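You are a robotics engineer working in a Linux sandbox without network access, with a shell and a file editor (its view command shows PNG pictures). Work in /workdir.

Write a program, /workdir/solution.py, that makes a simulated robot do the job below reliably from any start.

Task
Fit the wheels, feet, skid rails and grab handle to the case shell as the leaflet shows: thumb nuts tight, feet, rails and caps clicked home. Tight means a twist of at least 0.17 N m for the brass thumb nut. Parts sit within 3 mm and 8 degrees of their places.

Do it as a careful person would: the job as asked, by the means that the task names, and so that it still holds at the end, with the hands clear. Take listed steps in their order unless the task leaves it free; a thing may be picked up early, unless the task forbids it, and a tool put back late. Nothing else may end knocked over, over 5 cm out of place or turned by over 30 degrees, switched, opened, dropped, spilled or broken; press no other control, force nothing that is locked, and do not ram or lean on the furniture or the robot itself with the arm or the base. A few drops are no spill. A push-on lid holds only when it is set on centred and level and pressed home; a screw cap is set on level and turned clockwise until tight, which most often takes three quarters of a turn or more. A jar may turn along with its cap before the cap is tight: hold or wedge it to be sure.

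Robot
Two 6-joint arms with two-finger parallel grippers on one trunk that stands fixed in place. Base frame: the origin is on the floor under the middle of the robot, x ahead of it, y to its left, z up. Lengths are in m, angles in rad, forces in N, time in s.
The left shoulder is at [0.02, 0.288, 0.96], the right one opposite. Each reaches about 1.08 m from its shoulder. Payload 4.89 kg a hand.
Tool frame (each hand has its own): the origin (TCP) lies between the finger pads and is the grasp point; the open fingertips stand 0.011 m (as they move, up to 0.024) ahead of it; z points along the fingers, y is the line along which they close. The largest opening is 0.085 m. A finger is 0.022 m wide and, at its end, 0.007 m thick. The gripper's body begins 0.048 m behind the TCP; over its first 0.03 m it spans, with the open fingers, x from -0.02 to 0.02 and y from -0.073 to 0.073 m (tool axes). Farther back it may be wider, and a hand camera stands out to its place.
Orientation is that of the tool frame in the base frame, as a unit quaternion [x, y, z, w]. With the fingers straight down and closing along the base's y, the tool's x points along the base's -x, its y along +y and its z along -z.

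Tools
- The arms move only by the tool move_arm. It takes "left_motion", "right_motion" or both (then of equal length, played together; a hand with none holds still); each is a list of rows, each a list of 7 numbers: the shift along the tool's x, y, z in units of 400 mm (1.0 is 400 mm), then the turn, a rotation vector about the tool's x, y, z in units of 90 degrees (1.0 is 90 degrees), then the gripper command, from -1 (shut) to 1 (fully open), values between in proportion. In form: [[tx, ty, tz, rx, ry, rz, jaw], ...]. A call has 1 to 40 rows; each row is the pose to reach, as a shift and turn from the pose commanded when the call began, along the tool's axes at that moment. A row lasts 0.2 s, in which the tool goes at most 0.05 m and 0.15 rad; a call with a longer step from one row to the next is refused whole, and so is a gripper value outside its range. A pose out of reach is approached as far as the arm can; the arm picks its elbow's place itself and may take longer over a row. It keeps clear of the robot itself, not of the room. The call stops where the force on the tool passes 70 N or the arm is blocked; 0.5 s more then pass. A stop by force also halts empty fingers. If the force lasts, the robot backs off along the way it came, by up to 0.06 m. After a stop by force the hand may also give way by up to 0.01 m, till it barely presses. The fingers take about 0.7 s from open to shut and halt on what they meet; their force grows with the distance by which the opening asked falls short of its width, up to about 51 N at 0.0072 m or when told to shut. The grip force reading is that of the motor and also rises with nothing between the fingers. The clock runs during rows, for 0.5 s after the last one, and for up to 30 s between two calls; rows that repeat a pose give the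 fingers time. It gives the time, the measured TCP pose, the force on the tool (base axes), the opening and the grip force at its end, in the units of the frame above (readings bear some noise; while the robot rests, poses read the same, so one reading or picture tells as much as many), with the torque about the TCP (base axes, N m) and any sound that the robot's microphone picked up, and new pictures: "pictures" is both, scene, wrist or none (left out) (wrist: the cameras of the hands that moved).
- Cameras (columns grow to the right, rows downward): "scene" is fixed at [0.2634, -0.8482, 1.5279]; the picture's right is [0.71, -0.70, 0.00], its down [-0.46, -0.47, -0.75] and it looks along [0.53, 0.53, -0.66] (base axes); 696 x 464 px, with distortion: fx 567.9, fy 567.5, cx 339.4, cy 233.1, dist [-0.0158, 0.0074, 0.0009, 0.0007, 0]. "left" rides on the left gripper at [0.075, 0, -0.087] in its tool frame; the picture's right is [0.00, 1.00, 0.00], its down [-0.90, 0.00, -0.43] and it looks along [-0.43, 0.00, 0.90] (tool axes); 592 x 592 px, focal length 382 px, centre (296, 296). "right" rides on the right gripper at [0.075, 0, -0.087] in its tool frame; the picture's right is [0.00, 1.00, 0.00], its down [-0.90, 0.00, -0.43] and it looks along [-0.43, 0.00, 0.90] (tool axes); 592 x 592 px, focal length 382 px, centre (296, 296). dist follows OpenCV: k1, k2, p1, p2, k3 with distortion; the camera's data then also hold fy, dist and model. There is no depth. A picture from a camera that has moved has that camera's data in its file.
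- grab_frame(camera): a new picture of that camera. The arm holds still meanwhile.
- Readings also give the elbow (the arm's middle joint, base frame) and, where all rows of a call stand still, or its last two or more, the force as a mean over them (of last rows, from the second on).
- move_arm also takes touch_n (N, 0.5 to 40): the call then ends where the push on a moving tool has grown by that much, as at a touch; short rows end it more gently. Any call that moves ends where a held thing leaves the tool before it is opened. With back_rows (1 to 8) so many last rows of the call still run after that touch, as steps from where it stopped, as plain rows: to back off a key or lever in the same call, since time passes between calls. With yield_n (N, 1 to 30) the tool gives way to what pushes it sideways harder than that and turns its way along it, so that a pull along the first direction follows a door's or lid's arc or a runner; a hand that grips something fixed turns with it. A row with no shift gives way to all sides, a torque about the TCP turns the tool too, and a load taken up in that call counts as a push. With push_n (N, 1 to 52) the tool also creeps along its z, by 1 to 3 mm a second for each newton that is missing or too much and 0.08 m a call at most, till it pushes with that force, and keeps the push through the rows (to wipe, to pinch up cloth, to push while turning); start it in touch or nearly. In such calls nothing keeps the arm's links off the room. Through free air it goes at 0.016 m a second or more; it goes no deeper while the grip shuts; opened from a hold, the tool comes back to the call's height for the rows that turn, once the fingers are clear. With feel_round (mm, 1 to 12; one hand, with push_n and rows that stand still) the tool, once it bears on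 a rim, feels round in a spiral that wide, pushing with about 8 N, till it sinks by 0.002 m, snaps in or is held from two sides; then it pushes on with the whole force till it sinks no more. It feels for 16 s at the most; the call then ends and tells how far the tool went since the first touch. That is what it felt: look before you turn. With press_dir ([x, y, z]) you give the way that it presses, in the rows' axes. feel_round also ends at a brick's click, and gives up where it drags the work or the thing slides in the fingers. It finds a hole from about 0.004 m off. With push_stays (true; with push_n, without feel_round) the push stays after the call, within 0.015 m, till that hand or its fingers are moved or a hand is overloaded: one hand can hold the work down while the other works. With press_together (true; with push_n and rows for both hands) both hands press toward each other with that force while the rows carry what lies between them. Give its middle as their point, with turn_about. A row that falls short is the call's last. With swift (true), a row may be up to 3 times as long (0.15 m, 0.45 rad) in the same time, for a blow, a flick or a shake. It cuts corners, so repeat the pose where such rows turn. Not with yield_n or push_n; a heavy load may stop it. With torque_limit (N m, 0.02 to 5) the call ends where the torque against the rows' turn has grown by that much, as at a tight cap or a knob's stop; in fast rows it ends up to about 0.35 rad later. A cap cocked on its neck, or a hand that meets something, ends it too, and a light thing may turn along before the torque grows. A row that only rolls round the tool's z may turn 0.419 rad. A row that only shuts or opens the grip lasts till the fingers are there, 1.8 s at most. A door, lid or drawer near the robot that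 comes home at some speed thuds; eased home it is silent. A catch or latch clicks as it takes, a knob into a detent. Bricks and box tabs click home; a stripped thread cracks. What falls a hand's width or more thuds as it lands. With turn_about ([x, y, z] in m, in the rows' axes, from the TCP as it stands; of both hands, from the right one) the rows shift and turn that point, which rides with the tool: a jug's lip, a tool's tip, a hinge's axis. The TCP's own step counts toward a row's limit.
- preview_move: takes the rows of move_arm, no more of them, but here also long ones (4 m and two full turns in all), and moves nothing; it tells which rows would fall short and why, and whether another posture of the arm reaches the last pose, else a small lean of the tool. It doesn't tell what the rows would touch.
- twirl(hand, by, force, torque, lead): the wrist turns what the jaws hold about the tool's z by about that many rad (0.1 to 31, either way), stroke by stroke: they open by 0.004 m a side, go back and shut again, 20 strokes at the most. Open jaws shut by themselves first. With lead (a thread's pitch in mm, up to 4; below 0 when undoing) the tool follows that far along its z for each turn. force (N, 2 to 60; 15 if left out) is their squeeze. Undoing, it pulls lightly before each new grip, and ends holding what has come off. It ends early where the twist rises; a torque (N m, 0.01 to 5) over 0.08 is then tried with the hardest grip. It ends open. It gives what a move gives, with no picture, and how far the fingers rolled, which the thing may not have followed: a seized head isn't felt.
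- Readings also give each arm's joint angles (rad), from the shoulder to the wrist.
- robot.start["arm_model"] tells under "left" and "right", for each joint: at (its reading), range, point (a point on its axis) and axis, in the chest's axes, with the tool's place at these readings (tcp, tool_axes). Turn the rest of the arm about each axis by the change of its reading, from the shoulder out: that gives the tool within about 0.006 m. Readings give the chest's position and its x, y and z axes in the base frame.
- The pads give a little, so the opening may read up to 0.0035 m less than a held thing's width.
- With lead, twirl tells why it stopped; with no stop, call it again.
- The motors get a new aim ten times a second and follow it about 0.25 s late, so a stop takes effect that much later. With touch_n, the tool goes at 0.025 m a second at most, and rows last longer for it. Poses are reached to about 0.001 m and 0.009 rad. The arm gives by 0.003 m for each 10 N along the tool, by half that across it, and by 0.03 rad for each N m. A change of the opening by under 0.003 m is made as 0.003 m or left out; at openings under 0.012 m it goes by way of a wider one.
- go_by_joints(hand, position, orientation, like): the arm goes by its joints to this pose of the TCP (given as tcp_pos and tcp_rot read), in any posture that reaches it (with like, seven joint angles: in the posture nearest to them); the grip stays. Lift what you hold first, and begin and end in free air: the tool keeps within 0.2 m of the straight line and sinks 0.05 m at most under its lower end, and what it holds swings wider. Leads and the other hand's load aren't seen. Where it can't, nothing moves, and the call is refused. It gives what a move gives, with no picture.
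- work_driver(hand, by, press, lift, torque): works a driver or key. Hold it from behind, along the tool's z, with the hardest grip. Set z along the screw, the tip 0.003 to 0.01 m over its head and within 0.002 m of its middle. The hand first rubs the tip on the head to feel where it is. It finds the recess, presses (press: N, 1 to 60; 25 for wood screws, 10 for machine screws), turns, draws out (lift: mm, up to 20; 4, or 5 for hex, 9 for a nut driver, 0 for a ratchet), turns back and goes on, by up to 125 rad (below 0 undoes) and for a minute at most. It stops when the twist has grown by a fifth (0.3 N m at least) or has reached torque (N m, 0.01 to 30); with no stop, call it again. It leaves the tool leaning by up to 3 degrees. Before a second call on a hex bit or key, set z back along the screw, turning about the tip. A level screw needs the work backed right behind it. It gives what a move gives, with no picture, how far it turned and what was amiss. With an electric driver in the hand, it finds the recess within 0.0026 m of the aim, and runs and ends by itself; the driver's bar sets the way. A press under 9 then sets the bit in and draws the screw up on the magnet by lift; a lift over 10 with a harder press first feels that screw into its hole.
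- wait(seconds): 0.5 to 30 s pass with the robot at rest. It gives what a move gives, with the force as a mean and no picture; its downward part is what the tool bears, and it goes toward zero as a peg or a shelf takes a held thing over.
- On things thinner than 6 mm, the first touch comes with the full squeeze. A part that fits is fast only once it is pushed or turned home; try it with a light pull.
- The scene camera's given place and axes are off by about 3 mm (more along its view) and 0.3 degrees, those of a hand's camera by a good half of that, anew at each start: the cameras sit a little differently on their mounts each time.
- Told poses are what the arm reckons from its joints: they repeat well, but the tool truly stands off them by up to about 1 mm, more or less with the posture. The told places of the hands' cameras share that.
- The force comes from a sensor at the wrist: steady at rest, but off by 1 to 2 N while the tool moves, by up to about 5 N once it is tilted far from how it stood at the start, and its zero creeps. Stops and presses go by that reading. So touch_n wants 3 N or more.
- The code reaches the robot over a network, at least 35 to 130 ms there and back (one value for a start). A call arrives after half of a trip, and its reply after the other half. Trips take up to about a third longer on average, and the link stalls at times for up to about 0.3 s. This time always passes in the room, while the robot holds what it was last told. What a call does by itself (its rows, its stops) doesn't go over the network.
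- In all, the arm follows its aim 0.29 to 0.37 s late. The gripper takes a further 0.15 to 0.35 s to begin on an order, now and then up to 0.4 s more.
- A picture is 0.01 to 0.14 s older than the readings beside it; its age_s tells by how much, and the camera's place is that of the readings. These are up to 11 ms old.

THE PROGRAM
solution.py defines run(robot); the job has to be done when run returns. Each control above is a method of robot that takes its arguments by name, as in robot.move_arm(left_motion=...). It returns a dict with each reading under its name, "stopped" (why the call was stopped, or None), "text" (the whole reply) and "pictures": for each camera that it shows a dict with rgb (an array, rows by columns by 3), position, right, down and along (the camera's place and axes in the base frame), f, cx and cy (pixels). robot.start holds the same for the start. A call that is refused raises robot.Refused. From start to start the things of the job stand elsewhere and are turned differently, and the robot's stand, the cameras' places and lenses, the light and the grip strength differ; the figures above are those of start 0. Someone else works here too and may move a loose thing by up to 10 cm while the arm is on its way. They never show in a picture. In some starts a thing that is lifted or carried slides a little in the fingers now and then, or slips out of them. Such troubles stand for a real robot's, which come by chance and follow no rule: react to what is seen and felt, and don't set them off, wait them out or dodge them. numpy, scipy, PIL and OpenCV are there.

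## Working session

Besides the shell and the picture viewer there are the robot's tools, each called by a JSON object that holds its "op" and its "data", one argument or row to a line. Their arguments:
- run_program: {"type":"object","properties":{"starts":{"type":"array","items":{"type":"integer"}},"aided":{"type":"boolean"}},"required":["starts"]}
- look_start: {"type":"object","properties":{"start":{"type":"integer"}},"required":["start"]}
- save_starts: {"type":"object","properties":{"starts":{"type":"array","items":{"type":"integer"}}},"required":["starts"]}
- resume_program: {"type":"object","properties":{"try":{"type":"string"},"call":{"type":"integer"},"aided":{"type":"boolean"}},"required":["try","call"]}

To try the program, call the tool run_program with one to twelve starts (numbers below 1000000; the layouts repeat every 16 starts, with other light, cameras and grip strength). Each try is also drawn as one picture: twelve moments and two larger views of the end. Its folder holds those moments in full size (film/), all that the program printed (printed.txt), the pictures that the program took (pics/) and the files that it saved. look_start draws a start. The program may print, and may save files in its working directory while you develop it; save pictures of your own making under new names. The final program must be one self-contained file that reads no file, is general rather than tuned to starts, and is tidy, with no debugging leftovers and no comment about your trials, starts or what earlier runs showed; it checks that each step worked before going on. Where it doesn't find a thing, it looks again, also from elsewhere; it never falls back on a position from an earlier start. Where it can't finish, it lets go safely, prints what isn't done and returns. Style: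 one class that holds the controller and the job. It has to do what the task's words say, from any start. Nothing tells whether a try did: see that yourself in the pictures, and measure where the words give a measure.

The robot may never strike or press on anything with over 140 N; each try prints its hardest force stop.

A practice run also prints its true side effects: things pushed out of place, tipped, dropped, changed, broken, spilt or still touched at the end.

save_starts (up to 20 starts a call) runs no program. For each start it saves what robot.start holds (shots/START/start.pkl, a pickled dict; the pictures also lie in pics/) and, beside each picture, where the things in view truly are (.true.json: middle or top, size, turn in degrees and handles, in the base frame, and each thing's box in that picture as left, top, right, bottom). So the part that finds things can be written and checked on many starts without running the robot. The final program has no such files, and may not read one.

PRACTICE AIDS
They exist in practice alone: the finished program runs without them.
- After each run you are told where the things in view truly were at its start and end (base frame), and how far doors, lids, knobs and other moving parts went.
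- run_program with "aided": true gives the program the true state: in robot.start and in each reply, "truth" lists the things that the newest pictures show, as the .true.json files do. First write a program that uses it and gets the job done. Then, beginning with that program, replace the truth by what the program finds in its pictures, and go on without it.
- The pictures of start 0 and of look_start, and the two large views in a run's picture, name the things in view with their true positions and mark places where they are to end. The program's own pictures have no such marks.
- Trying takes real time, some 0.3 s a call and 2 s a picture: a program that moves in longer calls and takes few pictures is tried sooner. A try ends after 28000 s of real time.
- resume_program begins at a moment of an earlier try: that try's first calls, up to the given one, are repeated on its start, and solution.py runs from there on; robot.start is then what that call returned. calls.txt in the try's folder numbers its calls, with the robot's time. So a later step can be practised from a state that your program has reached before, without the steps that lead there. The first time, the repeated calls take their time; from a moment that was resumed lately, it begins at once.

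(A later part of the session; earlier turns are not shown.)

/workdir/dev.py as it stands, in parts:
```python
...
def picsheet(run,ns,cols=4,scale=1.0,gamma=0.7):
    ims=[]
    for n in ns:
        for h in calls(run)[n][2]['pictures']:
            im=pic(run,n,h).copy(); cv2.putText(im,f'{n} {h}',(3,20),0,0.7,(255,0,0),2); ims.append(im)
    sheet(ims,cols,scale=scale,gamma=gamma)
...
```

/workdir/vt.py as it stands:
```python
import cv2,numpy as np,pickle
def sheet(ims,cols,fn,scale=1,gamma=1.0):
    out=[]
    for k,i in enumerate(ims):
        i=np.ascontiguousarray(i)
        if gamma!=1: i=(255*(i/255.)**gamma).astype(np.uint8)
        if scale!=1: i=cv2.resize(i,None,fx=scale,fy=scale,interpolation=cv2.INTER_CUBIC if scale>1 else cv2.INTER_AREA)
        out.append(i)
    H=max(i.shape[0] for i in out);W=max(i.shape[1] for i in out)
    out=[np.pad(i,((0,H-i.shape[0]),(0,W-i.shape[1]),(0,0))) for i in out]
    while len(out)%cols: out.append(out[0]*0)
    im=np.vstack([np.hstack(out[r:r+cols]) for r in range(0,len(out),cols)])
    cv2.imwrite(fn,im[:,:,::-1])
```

```bash
cd /workdir && cat dev.py devwrap.py idt.py t2.py x6.py lg.sh build.py ed.py | cut -c1-220
```

```text
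import os; os.environ['OPENBLAS_NUM_THREADS']='1'
import glob,pickle,time,json,sys
sys.path.insert(0,'/workdir')
from vt import sheet
_src=''.join(open(f).read() for f in sorted(glob.glob('/workdir/src/*.py')))
open('/tmp/all.py','w').write(_src)
exec(compile(_src,'/tmp/all.py','exec'))
np.set_printoptions(precision=3,suppress=True,linewidth=160)
PAL=np.array([(255,0,255),(120,160,255),(0,0,0),(128,128,128),(255,255,255),(0,150,150),(255,0,0),(255,128,0),(255,255,0),(160,110,60)],np.uint8)
def overlay(view,items,scale=2,crop=True,gamma=0.7,others=(),pad=25):
    W=[project(view,apply(p,b.points[visible_edges(view,b,p,others)])) for b,p in items]
    W=np.vstack(W+[np.zeros((0,2))])
    lo,hi=np.array([0,0]),np.array([592,592])
    if crop and len(W): lo=np.maximum(W.min(0)-pad,0).astype(int);hi=np.minimum(W.max(0)+pad,592).astype(int)
    im=(255*(view.rgb[lo[1]:hi[1],lo[0]:hi[0]]/255.)**gamma).astype(np.uint8)
    im=cv2.resize(im,None,fx=scale,fy=scale,interpolation=cv2.INTER_CUBIC)
    for w in W:
        p=((w-lo+.5)*scale-.5).round().astype(int)
        if 0<=p[0]<im.shape[1] and 0<=p[1]<im.shape[0]: im[p[1]:p[1]+(scale>1.5)+1,p[0]:p[0]+(scale>1.5)+1]=(0,255,0)
    return im
def rawview(c,opening=0.085,gain=None):
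    cam=camera_pose(c); a=math.asin(0.43)
    mount=frame(CAMERA,np.array([[0,1,0],[-math.cos(a),0,-math.sin(a)],[-math.sin(a),0,math.cos(a)]]).T)
    v=Record(pose=cam,f=c['f'],centre=np.array([c['cx']-.5,c['cy']-.5]),rgb=c['rgb'],image=GAMMA[c['rgb']],tool=cam@inverse(mount),gripper=gripper_body(round(opening/MM)))
    v.labels=colour_labels(v.rgb,np.ones(3) if gain is None else gain); v.labels[grown(silhouette(v,v.gripper,v.tool),4)>0]=0
    return v
exec(open('/workdir/devwrap.py').read())
@lru_cache(None)
def calls(run):
    out={}
    with open(f'/workdir/runs/{run}/calls.pkl','rb') as f:
        while True:
            try: n,name,kw,r=pickle.load(f)
            except EOFError: break
            out[n]=(name,kw,r)
    return out
@lru_cache(None)
def _picmap(run):
    c=calls(run); m={}
    for h in HANDS:
        ns=[n for n in sorted(c) if c[n][0]!='start' and h in c[n][2]['pictures']]
        fs=sorted(glob.glob(f'/workdir/runs/{run}/pics/*_{h}.png'),key=lambda f:int(os.path.basename(f).split('_')[0]))
        m.update({(n,h):f for n,f in zip(ns[::-1],fs[::-1])})
    return m
def picfile(run,n,h): return _picmap(run)[n,h]
def pic(run,n,h): return np.ascontiguousarray(cv2.imread(picfile(run,n,h))[:,:,::-1])
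class Replay:
    class Refused(Exception): pass
    class End(BaseException): pass
    def __init__(s,run,first=0):
        s.run=run; s.c=calls(run); s.n=first; s.start=s.c[first][2] if first in s.c else s.c[0][2]; s.t=0
    def __getattr__(s,name):
        def call(**kw):
            s.n+=1
            if s.n not in s.c: raise s.End()
            nm,_,r=s.c[s.n]; assert nm==name,(s.n,nm,name); r=dict(r); s.t=r.get('time',0)
            r['pictures']={h:dict(p,rgb=pic(s.run,s.n,h)) for h,p in r['pictures'].items()}
            return r
        return call
def load(run,n=0):
    J=CaseFitter(Replay(run,n))
    if n: J.__dict__.update(_U(io.BytesIO(zlib.decompress(open(f'/workdir/runs/{run}/state_{n}.z','rb').read()))).load()); J.note(J.robot.start)
    return J
def viewof(J,run,n):
    r=calls(run)[n][2]; h=list(r['pictures'])[0]; keep=J.robot
    J.robot=Replay(run,n-1); J.move=lambda *a,**k: J.note(J.robot.move_arm()); v=J.look(h); del J.move; J.robot=keep
    return v
def fits(run):
    out=[]
    with open(f'/workdir/runs/{run}/fits.pkl','rb') as f:
        while True:
            try: out.append(pickle.load(f))
            except EOFError: return out
def hmap(J):
    im=np.clip((J.heights()-TABLE)*1800+40*J.table,0,255).astype(np.uint8); return np.dstack([im]*3)[::-1,::-1]
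os.chdir('/tmp')
_sheet=sheet
def sheet(ims,cols,fn='v/a.png',*a,**k): _sheet(ims,cols,'/workdir/'+fn,*a,**k)
def fitsheet(run,lo=0,hi=10**9,cols=4,scale=1.0,tags=None,crop=0):
    by={}
    for n,tag,name,h,W,pose,start,cam in fits(run):
        if lo<=n<=hi and (tags is None or tag in tags): by.setdefault((n,h),[]).append((tag,name,W))
    ims=[]
    for (n,h),L in by.items():
        try: im=pic(run,n,h)
        except KeyError: continue
        im=(255*(im/255.)**0.7).astype(np.uint8); lo_=np.zeros(2)
        if crop:
            c=L[-1][2].mean(0); lo_=np.clip(c-crop/2,0,592-crop).astype(int); im=im[lo_[1]:lo_[1]+crop,lo_[0]:lo_[0]+crop]
        im=cv2.resize(im,None,fx=scale,fy=scale,interpolation=cv2.INTER_CUBIC if scale>1 else cv2.INTER_AREA)
        for k,(tag,name,W) in enumerate(L):
            for p in ((W-lo_+.5)*scale-.5).round().astype(int):
                if 0<=p[0]<im.shape[1] and 0<=p[1]<im.shape[0]: im[p[1],p[0]]=[(0,255,0),(255,0,255),(255,255,0)][k%3]
        cv2.putText(im,f"{n} "+','.join(f'{t} {m}' for t,m,_ in L)[:50],(3,14),0,0.45,(255,0,0),1)
        ims.append(im)
    sheet(ims,cols)
def picsheet(run,ns,cols=4,scale=1.0,gamma=0.7):
    ims=[]
    for n in ns:
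        for h in calls(run)[n][2]['pictures']:
            im=pic(run,n,h).copy(); cv2.putText(im,f'{n} {h}',(3,20),0,0.7,(255,0,0),2); ims.append(im)
    sheet(ims,cols,scale=scale,gamma=gamma)
SORTS=_SORTS
def stateat(R,n):
    ns=sorted(int(f.split('_')[-1][:-2]) for f in glob.glob(f'/workdir/runs/{R}/state_*.z'))
    return load(R,min([k for k in ns if k>=n]+[ns[-1]]))
import re
def piccalls(R,n,k): return [m for m in sorted(calls(R)) if m<=n and calls(R)[m][0]!='start' and calls(R)[m][2]['pictures']][-k:]
def statebefore(R,n):
    ns=sorted(int(f.split('_')[-1][:-2]) for f in glob.glob(f'/workdir/runs/{R}/state_*.z'))
    return load(R,max([k for k in ns if k<=n]+[ns[0]]))
def logof(R):
    f=f'/workdir/runs/{R}/log.txt'
    return open(f if os.path.exists(f) else f'/workdir/runs/{R}/printed.txt').read().splitlines()
def surveyviews(R,n):
    J=statebefore(R,n); J.held=None
    return J,[viewof(J,R,m) for m in piccalls(R,n,10)]


# ======================================================================== DEV
import os, pickle, io, base64, zlib, time as _time, traceback
np.set_printoptions(precision=2, suppress=True, linewidth=170)
_SORTS = {s.name: s for s in (SHELL, KEEPER_RACK, WHEEL_RACK, *STEPS)}
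_REFS = {'S' + n: s for n, s in _SORTS.items()}
_REFS.update({f'G{n}{k}': g for n, s in _SORTS.items() for k, g in enumerate(getattr(s, 'grips', []))})
_IDS = {id(v): k for k, v in _REFS.items()}
class _P(pickle.Pickler):
    def persistent_id(self, o): return _IDS.get(id(o))
class _U(pickle.Unpickler):
    def persistent_load(self, n): return _REFS[n]
_print = print
def print(*a, **k):
    if os.path.exists('calls.pkl') and os.getcwd() != '/tmp':
        with open('log.txt', 'a') as f: _print(*a, file=f)
        if str(a[0]).startswith(('Setback', 'Not fitted', 'All parts', 'The ', 'DROP')): _print(' '.join(map(str, a))[:70])
    else: _print(*a, **k)
class Spy:
    def __init__(s, robot):
        s._r = robot; s.start = robot.start; s.Refused = robot.Refused; s.n = 0; s.t = 0; s.truth = None
        s.f = open('calls.pkl', 'wb'); s._save('start', {}, robot.start)
    def _save(s, name, kw, r):
        r = dict(r); r['pictures'] = {h: {k: v for k, v in p.items() if k != 'rgb'} for h, p in (r.get('pictures') or {}).items()}
        pickle.dump((s.n, name, kw, r), s.f); s.f.flush()
    def __getattr__(s, name):
        f = getattr(s._r, name)
        def call(**kw):
            r = f(**kw); s.n += 1; s._save(name, kw, r); s.t = r.get('time', s.t)
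            extra = [l for l in r['text'].split('\n') if not l.startswith(('left_', 'right_', 'time', 'chest', 'truth')) and l.strip()]
            extra = [l[:260] for l in extra if 'picture' not in l[:40] and 'joints allow' not in l and 'changed by as much' not in l]
            if extra: print(f'  [{s.n}] {name}:', ' | '.join(extra))
            return r
        return call
def _dev(self, *a): print(f'[{self.robot.n} {self.robot.t:.0f}s]', *[round(float(x), 3) if isinstance(x, (float, np.floating)) else (x.split(' (')[0] + ' TOUCH' if isinstance(x, str) and 'changed by as much' in x else x)
def _dev_things(self):
    for th in self.things():
        print(f"    {th.sort.name:12s} {getattr(th, 'match', 0):.2f} up {th.pose[2,2]:5.2f}", (apply(th.pose, th.sort.body.middle) * 1000).round(1), round(math.degrees(math.atan2(th.pose[1, 0], th.pose[0, 0])), 1))
def _dev_fit(self, tag, thing, pose, match):
    d = (apply(pose, thing.sort.body.middle) - apply(thing.pose, thing.sort.body.middle)) * 1000
    if not hasattr(self, 'last_fit') or self.last_fit[2] is not pose: self.dev(tag, thing.sort.name, 'not in view'); return
    views, body, _, screens, e, c = self.last_fit
    self.dev(tag, thing.sort.name, f'e{e:.2f} c{c:.2f}', d, np.degrees(turn_vector(pose[:3, :3] @ thing.pose[:3, :3].T)), f'open {self.opening[views[0].hand]*1000:.1f}' if tag in ('gripped', 'in hand') else '')
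    with open('fits.pkl', 'ab') as f:
        pickle.dump((self.robot.n, tag, thing.sort.name, views[0].hand, project(views[0], apply(pose, body.points[visible_edges(views[0], body, pose, screens)])).astype(np.float32), pose, thing.pose, views[0].pose), f)
def _dev_save(self, tag=''):
    b = io.BytesIO(); _P(b).dump({k: v for k, v in self.__dict__.items() if k not in ('robot', 'reply', 'last_fit', 'candidates', 'views', 'view', 'survey', 'free_hands', 'free_seats', 'undone', 'patience', 'insert')})
    open(f'state_{self.robot.n}.z', 'wb').write(zlib.compress(b.getvalue())); self.dev('=====', tag)
CaseFitter.dev, CaseFitter.dev_things, CaseFitter.dev_fit, CaseFitter.dev_save = _dev, _dev_things, _dev_fit, _dev_save
def make(robot):
    job = CaseFitter(Spy(robot))
    if STATE:
        job.__dict__.update(_U(io.BytesIO(zlib.decompress(base64.b64decode(STATE)))).load()); job.note(robot.start); job.robot.n = FIRST; job.wall = job.wall or max(int(job.table.any(0).argmax() - 0.12 / CELL), 1); [seta
    return job
from dev import *
def event(R,n):
    l=next(l for l in logof(R) if l.startswith(f'[{n} ') and '] identify ' in l)
    m=re.search(r'identify ([a-z ]+) \[([^\]]*)\]',l); sort=SORTS[m[1]]; point=np.array(m[2].split(),float)
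    J=stateat(R,n); J.held=None
    if not R.startswith('023') or True:
        J.loose=[p for p in J.loose if not(p.sort is sort and np.linalg.norm((apply(p.pose,sort.body.middle)-point)[:2])<0.03+sort.body.radius/2)]
    if int(R[:3])<=23:
        for p in J.loose+J.fitted:
            if p.sort is KEEPER:
                p.pose=p.pose@frame(EZ*0.0024)
                if hasattr(p,'seat'): p.seat=p.seat@frame(EZ*0.0024)
    V=[viewof(J,R,m) for m in piccalls(R,n,3)]
    return J,V,sort,point
def run_events(evs,cols=6,scale=1.0,quiet=True):
    ims=[]
    for R,n in evs:
        J,V,sort,point=event(R,n)
        J.dev=lambda *a: print(R[-2:],n,re.sub(' +',' ',' '.join(map(str,a)))[9:150]) if a[0]=='identify' or not quiet else None
        J.dev_fit=lambda *a:None
        t=time.time(); J.recognise(J.unexplained(V,sort),sort,point); t=time.time()-t
        for v in V:
            im=overlay(v,[(sort.body,J.last_fit[2])],scale=1,others=J.last_fit[3]); f=230/max(im.shape[:2])
            im=overlay(v,[(sort.body,J.last_fit[2])],scale=f,others=J.last_fit[3])
            cv2.putText(im,f'{R[-2:]} {n} {t:.0f}s',(2,12),0,0.45,(255,0,0),1); ims.append(im)
    sheet(ims,cols)
if __name__=='__main__':
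    run_events([(sys.argv[1]+'_start'+a.split('/')[0],int(a.split('/')[1])) for a in sys.argv[2:]])
from idt import *
def show(p): return f'{p.part.sort.name} {p.hand} cost {p.cost:.2f} w{p.pinch.width*1000:.0f} up {p.start[2,:3].round(2)} -> {p.target[2,:3].round(2)} at {p.target[:2,3].round(2)} tool z {p.take[:3,2].round(2)} skew {p.t
for a in sys.argv[1:]:
    R,n='023_start'+a.split('/')[0],int(a.split('/')[1])
    J,V,sort,point=event(R,n); J.dev=J.dev_fit=lambda *a:None
    part=J.recognise(J.unexplained(V,sort),sort,point); J.loose.append(part)
    J.fitted=[p for p in J.fitted if p.sort is not sort][:] + [p for p in J.fitted if p.sort is sort][:sort.count-1]
    t=time.time(); p=J.plan_seating(part,part.pose); print(a,sort.name,'astray',J.astray(part),'seat',p.cost,f'{time.time()-t:.1f}s')
    for f in (J.staging_plans,J.clearing_plans):
        t=time.time(); p=next((p for p in f(part) if np.isfinite(p.cost)),None); print('    ',f.__name__,p and show(p),f'{time.time()-t:.1f}s')
        if p: break
def run(robot):
    J = make(robot); J.patience = 24
    rng = np.random.default_rng(int(robot.start['left_tcp_pos'][0] * 1e4))
    todo = {s.name for s in STEPS if rng.random() < 0.55}
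    real = J.insert
    def insert(seat):
        part = J.held
        if part.sort.name not in todo: return real(seat)
        todo.discard(part.sort.name)
        hand = part.hand
        way = J.way_to(hand, within_reach(hand, J.over(seat, part.sort.entry + 40)))
        way = way[:max(3, int(len(way) * rng.uniform(0.1, 1.0)))]
        J.move(hand, way)
        if rng.random() < 0.5:
            goal = J.tool[hand] @ frame(axes=turn(np.r_[rng.uniform(-0.4, 0.4), rng.uniform(-0.5, 0.5), 0]))
            if reachable(hand, goal): J.move(hand, [goal])
        print('DROP', part.sort.name, (J.tool[hand] @ part.hold)[:3, 3])
        J.open_to(hand, part.width + 0.02)
        raise J.Setback('dropped on purpose')
    J.insert = insert
    tries = {}
    undone, survey = J.undone, J.survey
    def counting():
        sort = next((s for s in STEPS if J.undone(s)), None); tries[sort.name] = tries.get(sort.name, 0) + 1; survey()
    J.survey = counting
    J.undone = lambda sort: 0 if tries.get(sort.name, 0) > 4 else undone(sort)
    J.work()
    print('The skipped:', [k for k, v in tries.items() if v > 4])
#!/bin/bash
# lg.sh run width: the notable lines of a run
grep -v "6dof\|shell shell\|^    \|   press\|stroke\|twist\| off \|in hand\|seen \|gripped\|fitted .* e0\|torque grew\|shell fits\|=====\|mount\|duel\|identified\|missing \[\]\|move_arm" runs/$1/log.txt | sed 's/np.float
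"""build.py final | build.py [exp.py] [state file]"""
import sys,glob,base64,re
src=''.join(open(f).read() for f in sorted(glob.glob('src/*.py')))
a=sys.argv[1:]
if a==['final']:
    out=''.join(l for l in src.splitlines(True) if not l.rstrip().endswith('# DEV'))
else:
    exp=[x for x in a if x.endswith('.py')]; st=[x for x in a if x.endswith('.z')]
    out=src+open('devwrap.py').read()
    out+='STATE=%r\nFIRST=%d\n'%((base64.b64encode(open(st[0],'rb').read()).decode(),int(re.search(r'_(\d+)\.z',st[0])[1])) if st else ('',0))
    out+=open(exp[0]).read() if exp else 'def run(robot):\n    job = make(robot); t = _time.process_time(); job.work(); print("cpu", _time.process_time() - t)\n'
open('solution.py','w').write(out); compile(out,'s','exec'); print(len(out.splitlines()),'lines')
def sub(f,a,b):
    f='/workdir/'+f; s=open(f).read(); assert s.count(a)>=1,(f,a); open(f,'w').write(s.replace(a,b,1))
def between(f,a,b,new):
    f='/workdir/'+f; s=open(f).read(); i=s.index(a); j=s.index(b,i+1) if b else len(s); open(f,'w').write(s[:i]+new+s[j:])
def add(f,new): open('/workdir/'+f,'a').write(new)
```

```bash
cd /workdir && grep -n -i -E "setback|identify|shift|set down|plan rail|down rail|off " runs/024_start49/log.txt | cut -c1-220 | tail -150 | head -90
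```

```text
1761:[2018 4571s] down rail stopped in row 3 TOUCH [-1.66  1.97 10.36]
1764:[2022 4576s] off [-1.78  0.69 10.9 ]
1765:[2023 4577s] down rail stopped in row 3 TOUCH [-1.94  0.22 10.71]
1768:[2027 4582s] off [-1.19 -0.64 11.02]
1769:[2028 4583s] down rail stopped in row 3 TOUCH [-1.5  -0.78 10.82]
1772:[2032 4588s] off [ 0.68 -1.19 11.17]
1773:[2033 4589s] down rail stopped in row 3 TOUCH [ 0.31 -1.09 10.98]
1776:[2037 4594s] off [ 0.26 -1.06 10.96]
1777:[2038 4595s] down rail stopped in row 3 TOUCH [ 0.26 -1.25 11.06]
1778:Setback: the rail does not go on
1780:[2043 4609s] set down rail [0.78 0.22 0.74] [0. 0. 1.] -1.5 1.468
1781:[2048 4625s] identify rail [0.78 0.22 0.75] => 0.79/0.76 [-0.  0.  1.] | 0.78/0.61[ 1. -0. -0.] 0.78/0.61[-1.  0. -0.]
1806:[2062 4691s] plan rail left 0.3 lean 0.0
1814:[2072 4721s] off [-0.71  0.15 10.38]
1815:[2073 4722s] down rail stopped in row 3 TOUCH [-0.18 -0.15 10.09]
1818:[2077 4727s] off [ 0.69 -0.   10.34]
1819:[2078 4728s] down rail stopped in row 3 TOUCH [ 0.89 -0.   10.34]
1822:[2082 4733s] off [-0.91 -0.32 10.11]
1823:[2083 4735s] down rail stopped in row 3 TOUCH [-0.55 -0.47 10.02]
1826:[2087 4740s] off [0.34 0.57 9.89]
1827:[2088 4741s] down rail stopped in row 3 TOUCH [0.43 0.73 9.89]
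1830:[2092 4746s] off [-0.98 -1.1  10.38]
1831:[2093 4747s] down rail stopped in row 3 TOUCH [-0.48 -1.3  10.28]
1834:[2097 4752s] off [-0.21  1.04 10.14]
1835:[2098 4753s] down rail stopped in row 3 TOUCH [ 0.24  0.68 10.15]
1838:[2102 4758s] off [ 0.08 -0.73 10.21]
1839:[2103 4760s] down rail stopped in row 3 TOUCH [ 0.09 -0.43 10.21]
1842:[2107 4764s] off [ 1.5  -0.74  9.94]
1843:[2108 4766s] down rail stopped in row 3 TOUCH [ 1.98 -0.79  9.86]
1846:[2112 4771s] off [ 1.42  1.28 10.29]
1847:[2113 4772s] down rail stopped in row 3 TOUCH [ 2.    0.92 10.  ]
1850:[2117 4777s] off [-0.34  1.38 10.36]
1851:[2118 4778s] down rail stopped in row 3 TOUCH [-0.36  1.52 10.16]
1854:[2122 4783s] off [-1.63  1.02 10.28]
1855:[2123 4784s] down rail stopped in row 3 TOUCH [-1.19  1.12  9.88]
1858:[2127 4789s] off [-2.09  0.31  9.93]
1859:[2128 4791s] down rail stopped in row 3 TOUCH [-1.99  0.45  9.93]
1862:[2132 4796s] off [-1.53 -1.09  9.82]
1863:[2133 4797s] down rail stopped in row 3 TOUCH [-1.17 -1.08  9.83]
1866:[2137 4802s] off [ 0.34 -1.49 10.18]
1867:[2138 4803s] down rail stopped in row 3 TOUCH [ 0.44 -1.99 10.18]
1870:[2142 4808s] off [ 1.61 -1.14 10.11]
1871:[2143 4809s] down rail stopped in row 3 TOUCH [ 1.6  -1.25 10.11]
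1872:Setback: the rail does not go on
1874:[2148 4823s] set down rail [0.78 0.22 0.74] [0. 0. 1.] -1.5 2.664
1875:[2153 4839s] identify rail [0.78 0.22 0.75] => 0.79/0.76 [-0.  0.  1.] | 0.76/0.60[-1. -0. -0.] 0.76/0.60[-1. -0. -0.]
1900:[2167 4908s] plan rail left 0.318 lean 0.0
1905:Setback: a part slipped from the left hand
1908:[2192 5012s] identify rail [ 0.76 -0.09  0.79] => 0.81/0.78 [-0. -0.  1.] | 0.79/0.59[1. 0. 0.] 0.79/0.59[1. 0. 0.]
1931:[2192 5012s] plan rail right 0.212 lean 5.0
1939:[2201 5046s] off [-0.07  0.66 11.16]
1940:[2202 5047s] down rail stopped in row 3 TOUCH [-0.13  0.91 10.86]
1943:[2206 5052s] off [ 1.05  0.69 11.07]
1944:[2207 5053s] down rail stopped in row 3 TOUCH [ 1.01  0.69 10.97]
1947:[2211 5058s] off [-1.34  0.13 11.18]
1948:[2212 5060s] down rail stopped in row 3 TOUCH [-1.46 -0.03 10.88]
1951:[2216 5065s] off [ 0.13  0.65 10.9 ]
1952:[2217 5066s] down rail stopped in row 3 TOUCH [ 0.07  0.81 10.7 ]
1955:[2221 5071s] off [-0.15 -1.82 11.51]
1956:[2222 5072s] down rail stopped in row 3 TOUCH [ 0.1  -1.31 11.11]
1959:[2226 5078s] off [-0.63  0.18 11.35]
1960:[2227 5079s] down rail stopped in row 3 TOUCH [-0.14  0.48 11.05]
1963:[2231 5084s] off [ 0.85 -0.42 11.3 ]
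1964:[2232 5085s] down rail stopped in row 3 TOUCH [ 0.81 -0.42 11.2 ]
1967:[2236 5090s] off [ 1.05  0.38 10.9 ]
1968:[2237 5091s] down rail stopped in row 3 TOUCH [ 1.05  0.18 10.9 ]
1971:[2241 5096s] off [ 1.05  1.64 10.94]
1972:[2242 5097s] down rail stopped in row 3 TOUCH [ 0.99  1.59 10.94]
1975:[2246 5102s] off [ 0.53  1.45 11.38]
1976:[2247 5103s] down rail stopped in row 3 TOUCH [ 0.39  1.45 11.29]
1979:[2251 5108s] off [-1.6   1.42 10.86]
1980:[2252 5109s] down rail stopped in row 3 TOUCH [-1.38  1.13 10.87]
1983:[2256 5114s] off [-2.2   0.25 11.26]
1984:[2257 5115s] down rail stopped in row 3 TOUCH [-2.1   0.36 11.26]
1987:[2261 5120s] off [-1.24 -0.85 11.32]
1988:[2262 5121s] down rail stopped in row 3 TOUCH [-1.47 -0.8  11.1 ]
1991:[2266 5126s] off [-0.32 -2.17 11.05]
1992:[2267 5127s] down rail stopped in row 3 TOUCH [-0.37 -2.12 11.06]
1995:[2271 5132s] off [ 1.07 -0.63 11.33]
1996:[2272 5134s] down rail stopped in row 3 TOUCH [ 0.88 -0.66 11.23]
1997:Setback: the rail does not go on
1999:[2276 5144s] set down rail [ 0.78 -0.54  0.74] [0. 0. 1.] -1.5 1.78
2000:[2281 5160s] identify rail [ 0.78 -0.54  0.75] => 0.74/0.76 [-0.  0.  1.] | 0.79/0.59[-1.  0.  0.] 0.79/0.59[-1.  0.  0.]
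2025:[2294 5224s] plan rail right 0.212 lean 5.0
2033:[2304 5255s] off [-0.23 -0.16 11.07]
2034:[2305 5257s] down rail stopped in row 3 TOUCH [-0.3  -0.11 10.77]
2037:[2309 5262s] off [ 0.89  0.36 11.3 ]
2038:[2310 5263s] down rail stopped in row 3 TOUCH [ 0.88  0.46 11.  ]
2041:[2314 5268s] off [-1.08  0.9  11.09]
2042:[2315 5269s] down rail stopped in row 3 TOUCH [-1.18  0.8  11.09]
```

```bash
cd /workdir && grep -n -i "rail\|setback\|foot" runs/024_start49/log.txt | grep -v "^[0-9]*:    " | cut -c1-200 | head -75
```

```text
242:[352 994s] plan foot right 3.285 lean 33.262
243:[354 1007s] seen foot e0.93 c0.98 [-0.25  0.79  0.  ] [-0.   -0.   -0.06] 
244:[355 1011s] near foot e0.16 c-0.10 [ 0.7  -0.19 -0.  ] [ 0.    0.   -0.17] 
245:Setback: the foot has moved
247:[367 1062s] missing [('foot', 1)]
248:[371 1082s] identify foot [ 0.79 -0.36  0.75] => 0.81/0.83 [ 1.   -0.   -0.06] | 0.63/0.46[-1.   0.1  0.2] 0.63/0.46[-1.   0.1  0.2]
249:[371 1082s] identified foot e0.81 c0.83 [0. 0. 0.] [0. 0. 0.] 
271:[371 1082s] shift foot right 0.107 from [ 1.   -0.   -0.06] to [ 1.    0.   -0.06] tilt 1.738
272:[373 1097s] seen foot e0.83 c0.99 [-0.05  0.22 -0.  ] [-0.    0.    0.02] 
273:[374 1100s] near foot e0.69 c0.72 [0.01 0.13 0.  ] [ 0.   -0.   -0.08] 
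274:[376 1104s] gripped foot e0.69 c0.83 [-0.13 -0.03  0.3 ] [ 0.02  0.06 -0.33] open 28.4
275:[377 1110s] in hand foot e0.72 c0.93 [-0.04 -0.78  0.05] [ 0.16  0.13 -0.15] open 28.4
276:[379 1114s] set down foot [ 0.85 -0.55  0.76] [ 1.    0.   -0.06] -1.5 0.125
277:[385 1131s] identify foot [ 0.82 -0.53  0.75] => 0.80/0.82 [ 1.    0.   -0.06] | 0.64/0.47[ 0.9 -0.2  0.2] 0.64/0.47[ 0.9 -0.2  0.2]
278:[385 1131s] identified foot e0.80 c0.82 [0. 0. 0.] [0. 0. 0.] 
279:[385 1131s] plan foot right 3.284 lean 33.262
280:[387 1148s] seen foot e0.87 c0.98 [ 0.02 -0.42  0.  ] [-0.   -0.    0.04] 
281:[388 1153s] near foot e0.57 c0.94 [ 0.75 -0.49  0.  ] [-0.   -0.   -0.13] 
282:[390 1157s] gripped foot e0.62 c0.62 [-1.04  0.79  1.59] [ 0.46  0.36 -0.54] open 28.4
283:[392 1164s] in hand foot e0.79 c0.97 [-0.65 -0.11 -0.18] [-0.03  0.07  0.  ] open 28.4
285:[394 1169s] in hand foot e0.74 c0.97 [-0.04  0.19  0.1 ] [-0.04 -0.02 -0.01] open 28.4
288:[397 1173s] down foot stopped in row 7 TOUCH [ 0.43 -0.39  2.55]
290:[400 1179s] fitted foot e0.85 c0.90 [ 0.64 -0.11  1.72] [-0.21  0.12 -0.1 ] 
299:[409 1194s] pressed foot True -0.089
300:[409 1194s] ===== foot
301:[409 1194s] shift foot right 0.01 from [ 1.   -0.   -0.06] to [ 1.    0.   -0.06] tilt 1.738
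302:[410 1198s] seen foot e0.92 c0.98 [-0.1  -0.45  0.  ] [-0.   -0.    0.02] 
303:[411 1201s] near foot e0.79 c1.00 [ 0.23 -0.    0.  ] [-0.   -0.   -0.04] 
304:[413 1205s] gripped foot e0.69 c0.89 [-0.9  -0.39  0.9 ] [-0.2  -0.28 -0.84] open 28.4
305:[414 1212s] in hand foot e0.77 c0.99 [0.08 0.32 0.11] [-0.01  0.01  0.02] open 28.4
306:[416 1216s] set down foot [0.76 0.16 0.76] [ 1.    0.   -0.06] -1.5 0.281
307:[422 1243s] identify foot [0.73 0.16 0.75] => 0.76/0.78 [ 1.    0.   -0.06] | 0.62/0.45[-0.2  1.   0.2] 0.62/0.45[-0.2  1.   0.2]
308:[422 1243s] identified foot e0.76 c0.78 [0. 0. 0.] [0. 0. 0.] 
309:[422 1243s] plan foot right 3.226 lean 43.262
310:[425 1268s] seen foot e0.87 c0.98 [-0.66  0.46  0.  ] [ 0.   -0.    1.05] 
311:[426 1272s] near foot e0.49 c0.85 [1.11 0.49 0.  ] [-0.   -0.   -0.34] 
312:[428 1277s] gripped foot e0.53 c0.63 [-0.47 -0.55  0.89] [ 0.03  0.29 -0.35] open 28.0
313:[430 1286s] in hand foot e0.85 c0.86 [-0.71 -0.53 -0.07] [0.1  0.12 0.01] open 28.0
315:[432 1290s] in hand foot e0.80 c0.91 [-0.02  0.1  -0.08] [ 0.05  0.02 -0.01] open 28.0
318:[435 1295s] down foot stopped in row 7 TOUCH [-0.01 -0.17  2.36]
320:[438 1299s] fitted foot e0.88 c0.83 [ 0.22 -0.28  1.93] [-0.18  0.01  0.05] 
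332:[452 1327s] pressed foot True -0.589
333:[452 1327s] ===== foot
334:[452 1327s] plan rail left 0.262 lean 0.0
335:[453 1332s] seen rail e0.81 c0.98 [0.11 0.56 0.  ] [ 0. -0.  0.] 
336:[454 1335s] near rail e0.85 c0.95 [0.07 0.04 0.  ] [ 0.   -0.    0.06] 
337:[456 1339s] gripped rail e0.84 c0.97 [-0.03 -0.33  0.22] [-0.01 -0.14 -0.1 ] open 16.0
338:[457 1345s] in hand rail e0.91 c0.97 [-0.36 -0.01  0.06] [-0.08  0.19  0.13] open 16.0
340:[459 1349s] in hand rail e0.88 c0.97 [ 0.1 -0.1  0.2] [-0.03 -0.17 -0.02] open 16.0
343:[462 1353s] down rail stopped in row 4 TOUCH [ 0.51 -0.2   1.98]
345:[465 1357s] fitted rail e0.94 c0.97 [ 0.97 -0.4   1.52] [ 0.17 -0.46 -0.28] 
355:[475 1371s] pressed rail True 0.111
356:[475 1371s] ===== rail
357:[475 1371s] plan rail left 0.724 lean 15.0
358:[477 1383s] seen rail e0.61 c0.98 [ 0.44 -0.72  0.  ] [-0.   -0.    0.18] 
359:[478 1386s] near rail e0.67 c0.99 [-0.39  0.55  0.  ] [ 0.   0.  -0.1] 
360:[480 1390s] gripped rail e0.68 c0.96 [ 0.43 -1.05 -3.84] [ 0.53  2.03 -0.25] open 16.0
362:Setback: a part slipped from the left hand
364:[494 1453s] missing [('rail', 1)]
365:[498 1472s] identify rail [1.04 0.25 0.75] => 0.85/0.82 [-0.14  0.08  0.99] | 0.70/0.63[ 0.4 -0.1  0.9] 0.86/0.61[-1.   0.1 -0.1]
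366:[498 1472s] identified rail e0.85 c0.82 [0. 0. 0.] [0. 0. 0.] 
388:[498 1472s] shift rail left 3.794 from [-0.14  0.08  0.99] to [0. 0. 1.] tilt 46.12
389:[499 1487s] seen rail e0.82 c0.97 [ 0.28 -1.4  -0.  ] [ 0.   -0.    0.15] 
390:[500 1491s] near rail e0.80 c0.75 [ 1.13 -0.49  0.  ] [ 0.   -0.   -0.27] 
391:[502 1496s] gripped rail e0.78 c0.76 [-0.27  0.95  3.69] [-0.11 -0.12 -0.83] open 16.0
392:[503 1502s] in hand rail e0.85 c0.98 [0.43 0.32 0.02] [ 0.15 -0.16  0.26] open 16.0
393:[505 1505s] set down rail [0.78 0.21 0.74] [0. 0. 1.] 3.998 3.479
394:[510 1523s] identify rail [0.78 0.21 0.75] => 0.74/0.76 [ 0. -0.  1.] | 0.72/0.56[-1. -0.  0.] 0.72/0.55[-1. -0. -0.]
395:[510 1523s] identified rail e0.74 c0.76 [0. 0. 0.] [0. 0. 0.] 
396:[510 1523s] plan rail left 0.326 lean 0.0
397:[511 1537s] seen rail e0.83 c0.98 [-0.27 -0.44 -0.  ] [ 0.   -0.    0.19] 
398:[512 1540s] near rail e0.78 c0.90 [0.04 0.17 0.  ] [ 0.   -0.   -0.12] 
399:[514 1544s] gripped rail e0.74 c0.96 [ 0.7  -0.26  0.08] [ 0.39 -0.31  0.23] open 16.0
400:[515 1549s] in hand rail e0.81 c0.97 [0.43 0.55 0.27] [0.07 0.09 0.05] open 16.0
402:[517 1554s] in hand rail e0.84 c0.96 [-0.17 -0.18  0.2 ] [-0.    0.19 -0.02] open 16.0
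```

```bash
cd /workdir && ls runs/024_start49 | head -80 | tr '\n' ' '; ls runs/024_start49/film
```

```text
calls.pkl calls.txt film film.png fits.pkl log.txt pics printed.txt solution.py state_1028.z state_106.z state_1131.z state_119.z state_12.z state_1234.z state_1337.z state_1440.z state_1543.z state_1646.z state_168.z state_1750.z state_1853.z state_1956.z state_2062.z state_2167.z state_2192.z state_224.z state_2294.z state_2397.z state_25.z state_278.z state_352.z state_371.z state_409.z state_43.z state_452.z state_475.z state_498.z state_614.z state_717.z state_75.z state_822.z state_90.z state_925.z 00_0s.png
01_110s.png
02_236s.png
03_592s.png
04_1011s.png
05_1396s.png
06_1907s.png
07_2605s.png
08_3376s.png
09_4150s.png
10_4853s.png
11_5568s.png
```

```bash
cd /workdir && sed -n 362,425p runs/024_start49/log.txt | cut -c1-200; python - <<'E'
from dev import *
R='024_start49'
picsheet(R,[510,511,515,517],cols=2,scale=1.0)
E
```

```text
Setback: a part slipped from the left hand
[494 1453s] shell fits [(np.float64(0.86), array([0.4, 0. ])), (np.float64(0.86), array([0.3, 0. ])), (np.float64(0.25), array([  52.1, -124.7])), (np.float64(0.23), array([-56. , 133.9]))]
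[494 1453s] missing [('rail', 1)]
[498 1472s] identify rail [1.04 0.25 0.75] => 0.85/0.82 [-0.14  0.08  0.99] | 0.70/0.63[ 0.4 -0.1  0.9] 0.86/0.61[-1.   0.1 -0.1]
[498 1472s] identified rail e0.85 c0.82 [0. 0. 0.] [0. 0. 0.] 
    shell        0.86 up  1.00 [777.4 -69.  785.5] 91.8
    housing      0.83 up  1.00 [745.3  65.6 799.3] -88.2
    housing      0.87 up  1.00 [ 753.7 -205.3  799.3] 91.8
    wheel        0.84 up -0.00 [ 753.7 -205.3  813.5] -178.2
    wheel        0.83 up  0.00 [745.3  65.6 813.5] 1.8
    keeper       0.85 up -1.00 [745.3  65.6 821. ] 91.8
    keeper       0.85 up -1.00 [ 753.7 -205.3  821. ] -88.2
    thumb nut    0.90 up  1.00 [693.2  63.9 829.6] 16.8
    thumb nut    0.91 up  1.00 [ 805.8 -203.7  829.6] -178.2
    thumb nut    0.88 up  1.00 [ 701.6 -206.9  829.6] 16.8
    thumb nut    0.84 up  1.00 [797.3  67.2 829.6] 166.8
    foot         0.80 up  1.00 [ 857.6 -202.1  813. ] -73.2
    foot         0.76 up  1.00 [849.1  68.8 813. ] 106.8
    rail         0.81 up  1.00 [747.1   2.6 787.8] -88.2
    wheel rack   0.00 up  1.00 [ 955.4 -357.4  746. ] 76.5
    keeper rack  0.00 up  1.00 [956.  222.  748.5] 90.0
    cap          0.84 up  1.00 [ 960.7 -514.9  747.5] -0.8
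    cap          0.83 up  1.00 [ 825.3 -421.   747.5] -2.2
    handle       0.77 up  1.00 [ 723.6 -357.2  756.8] 97.9
    rail         0.85 up  0.99 [1037.3  255.6  753.2] 26.5
[498 1472s] ===== survey
[498 1472s] shift rail left 3.794 from [-0.14  0.08  0.99] to [0. 0. 1.] tilt 46.12
[499 1487s] seen rail e0.82 c0.97 [ 0.28 -1.4  -0.  ] [ 0.   -0.    0.15] 
[500 1491s] near rail e0.80 c0.75 [ 1.13 -0.49  0.  ] [ 0.   -0.   -0.27] 
[502 1496s] gripped rail e0.78 c0.76 [-0.27  0.95  3.69] [-0.11 -0.12 -0.83] open 16.0
[503 1502s] in hand rail e0.85 c0.98 [0.43 0.32 0.02] [ 0.15 -0.16  0.26] open 16.0
[505 1505s] set down rail [0.78 0.21 0.74] [0. 0. 1.] 3.998 3.479
[510 1523s] identify rail [0.78 0.21 0.75] => 0.74/0.76 [ 0. -0.  1.] | 0.72/0.56[-1. -0.  0.] 0.72/0.55[-1. -0. -0.]
[510 1523s] identified rail e0.74 c0.76 [0. 0. 0.] [0. 0. 0.] 
[510 1523s] plan rail left 0.326 lean 0.0
[511 1537s] seen rail e0.83 c0.98 [-0.27 -0.44 -0.  ] [ 0.   -0.    0.19] 
[512 1540s] near rail e0.78 c0.90 [0.04 0.17 0.  ] [ 0.   -0.   -0.12] 
[514 1544s] gripped rail e0.74 c0.96 [ 0.7  -0.26  0.08] [ 0.39 -0.31  0.23] open 16.0
[515 1549s] in hand rail e0.81 c0.97 [0.43 0.55 0.27] [0.07 0.09 0.05] open 16.0
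[515 1549s] shell shell e0.67 c0.99 [-0.3   0.13  0.  ] [-0.  -0.   0.1] 
[517 1554s] in hand rail e0.84 c0.96 [-0.17 -0.18  0.2 ] [-0.    0.19 -0.02] open 16.0
[517 1554s] shell shell e0.62 c0.90 [ 0.13  0.11 -0.  ] [-0.   -0.   -0.02] 
[519 1556s] off [-0.75 -0.29 10.07]
[520 1558s] down rail stopped in row 4 TOUCH [ 0.25 -0.29  9.77]
[522 1560s] in hand rail e0.80 c0.95 [0.07 0.33 0.09] [0.05 0.33 0.02] open 16.0
[522 1560s] shell shell e0.62 c0.88 [ 0.05 -0.   -0.  ] [-0.   -0.    0.02] 
[524 1563s] off [ 1.17 -0.21 10.17]
[525 1564s] down rail stopped in row 4 TOUCH [ 0.38 -0.26  9.46]
[527 1567s] in hand rail e0.83 c0.96 [ 0.09 -0.51  0.05] [-0.02 -0.28  0.03] open 16.0
[527 1567s] shell shell e0.59 c0.87 [-0.14 -0.58 -0.  ] [-0.   -0.    0.01] 
[529 1569s] off [-1.1  -0.03  9.51]
[530 1570s] down rail stopped in row 3 TOUCH [-0.9  -0.13  9.41]
[532 1573s] in hand rail e0.82 c0.97 [ 0.07  0.19 -0.02] [ 0.02  0.29 -0.08] open 16.0
[532 1573s] shell shell e0.65 c0.90 [ 0.37 -0.25 -0.  ] [-0.   -0.   -0.04] 
[534 1576s] off [1.03 1.07 9.79]
[535 1577s] down rail stopped in row 3 TOUCH [0.53 1.01 9.3 ]
[537 1580s] in hand rail e0.82 c0.97 [-0.33 -0.1   0.12] [ 0.04 -0.14 -0.03] open 16.0
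[537 1580s] shell shell e0.69 c0.90 [-0.43 -0.17 -0.  ] [-0.  0.  0.] 
[539 1582s] off [-0.66 -0.91  9.92]
[540 1584s] down rail stopped in row 3 TOUCH [-0.46 -0.91  9.52]
[542 1586s] in hand rail e0.83 c0.96 [ 0.16  0.24 -0.  ] [0.03 0.03 0.07] open 16.0
[542 1586s] shell shell e0.58 c0.91 [ 0.06 -0.13 -0.  ] [-0.   -0.    0.01] 
[544 1588s] off [-0.54  0.23 10.12]
[545 1590s] down rail stopped in row 4 TOUCH [-0.06  0.18  9.62]
```

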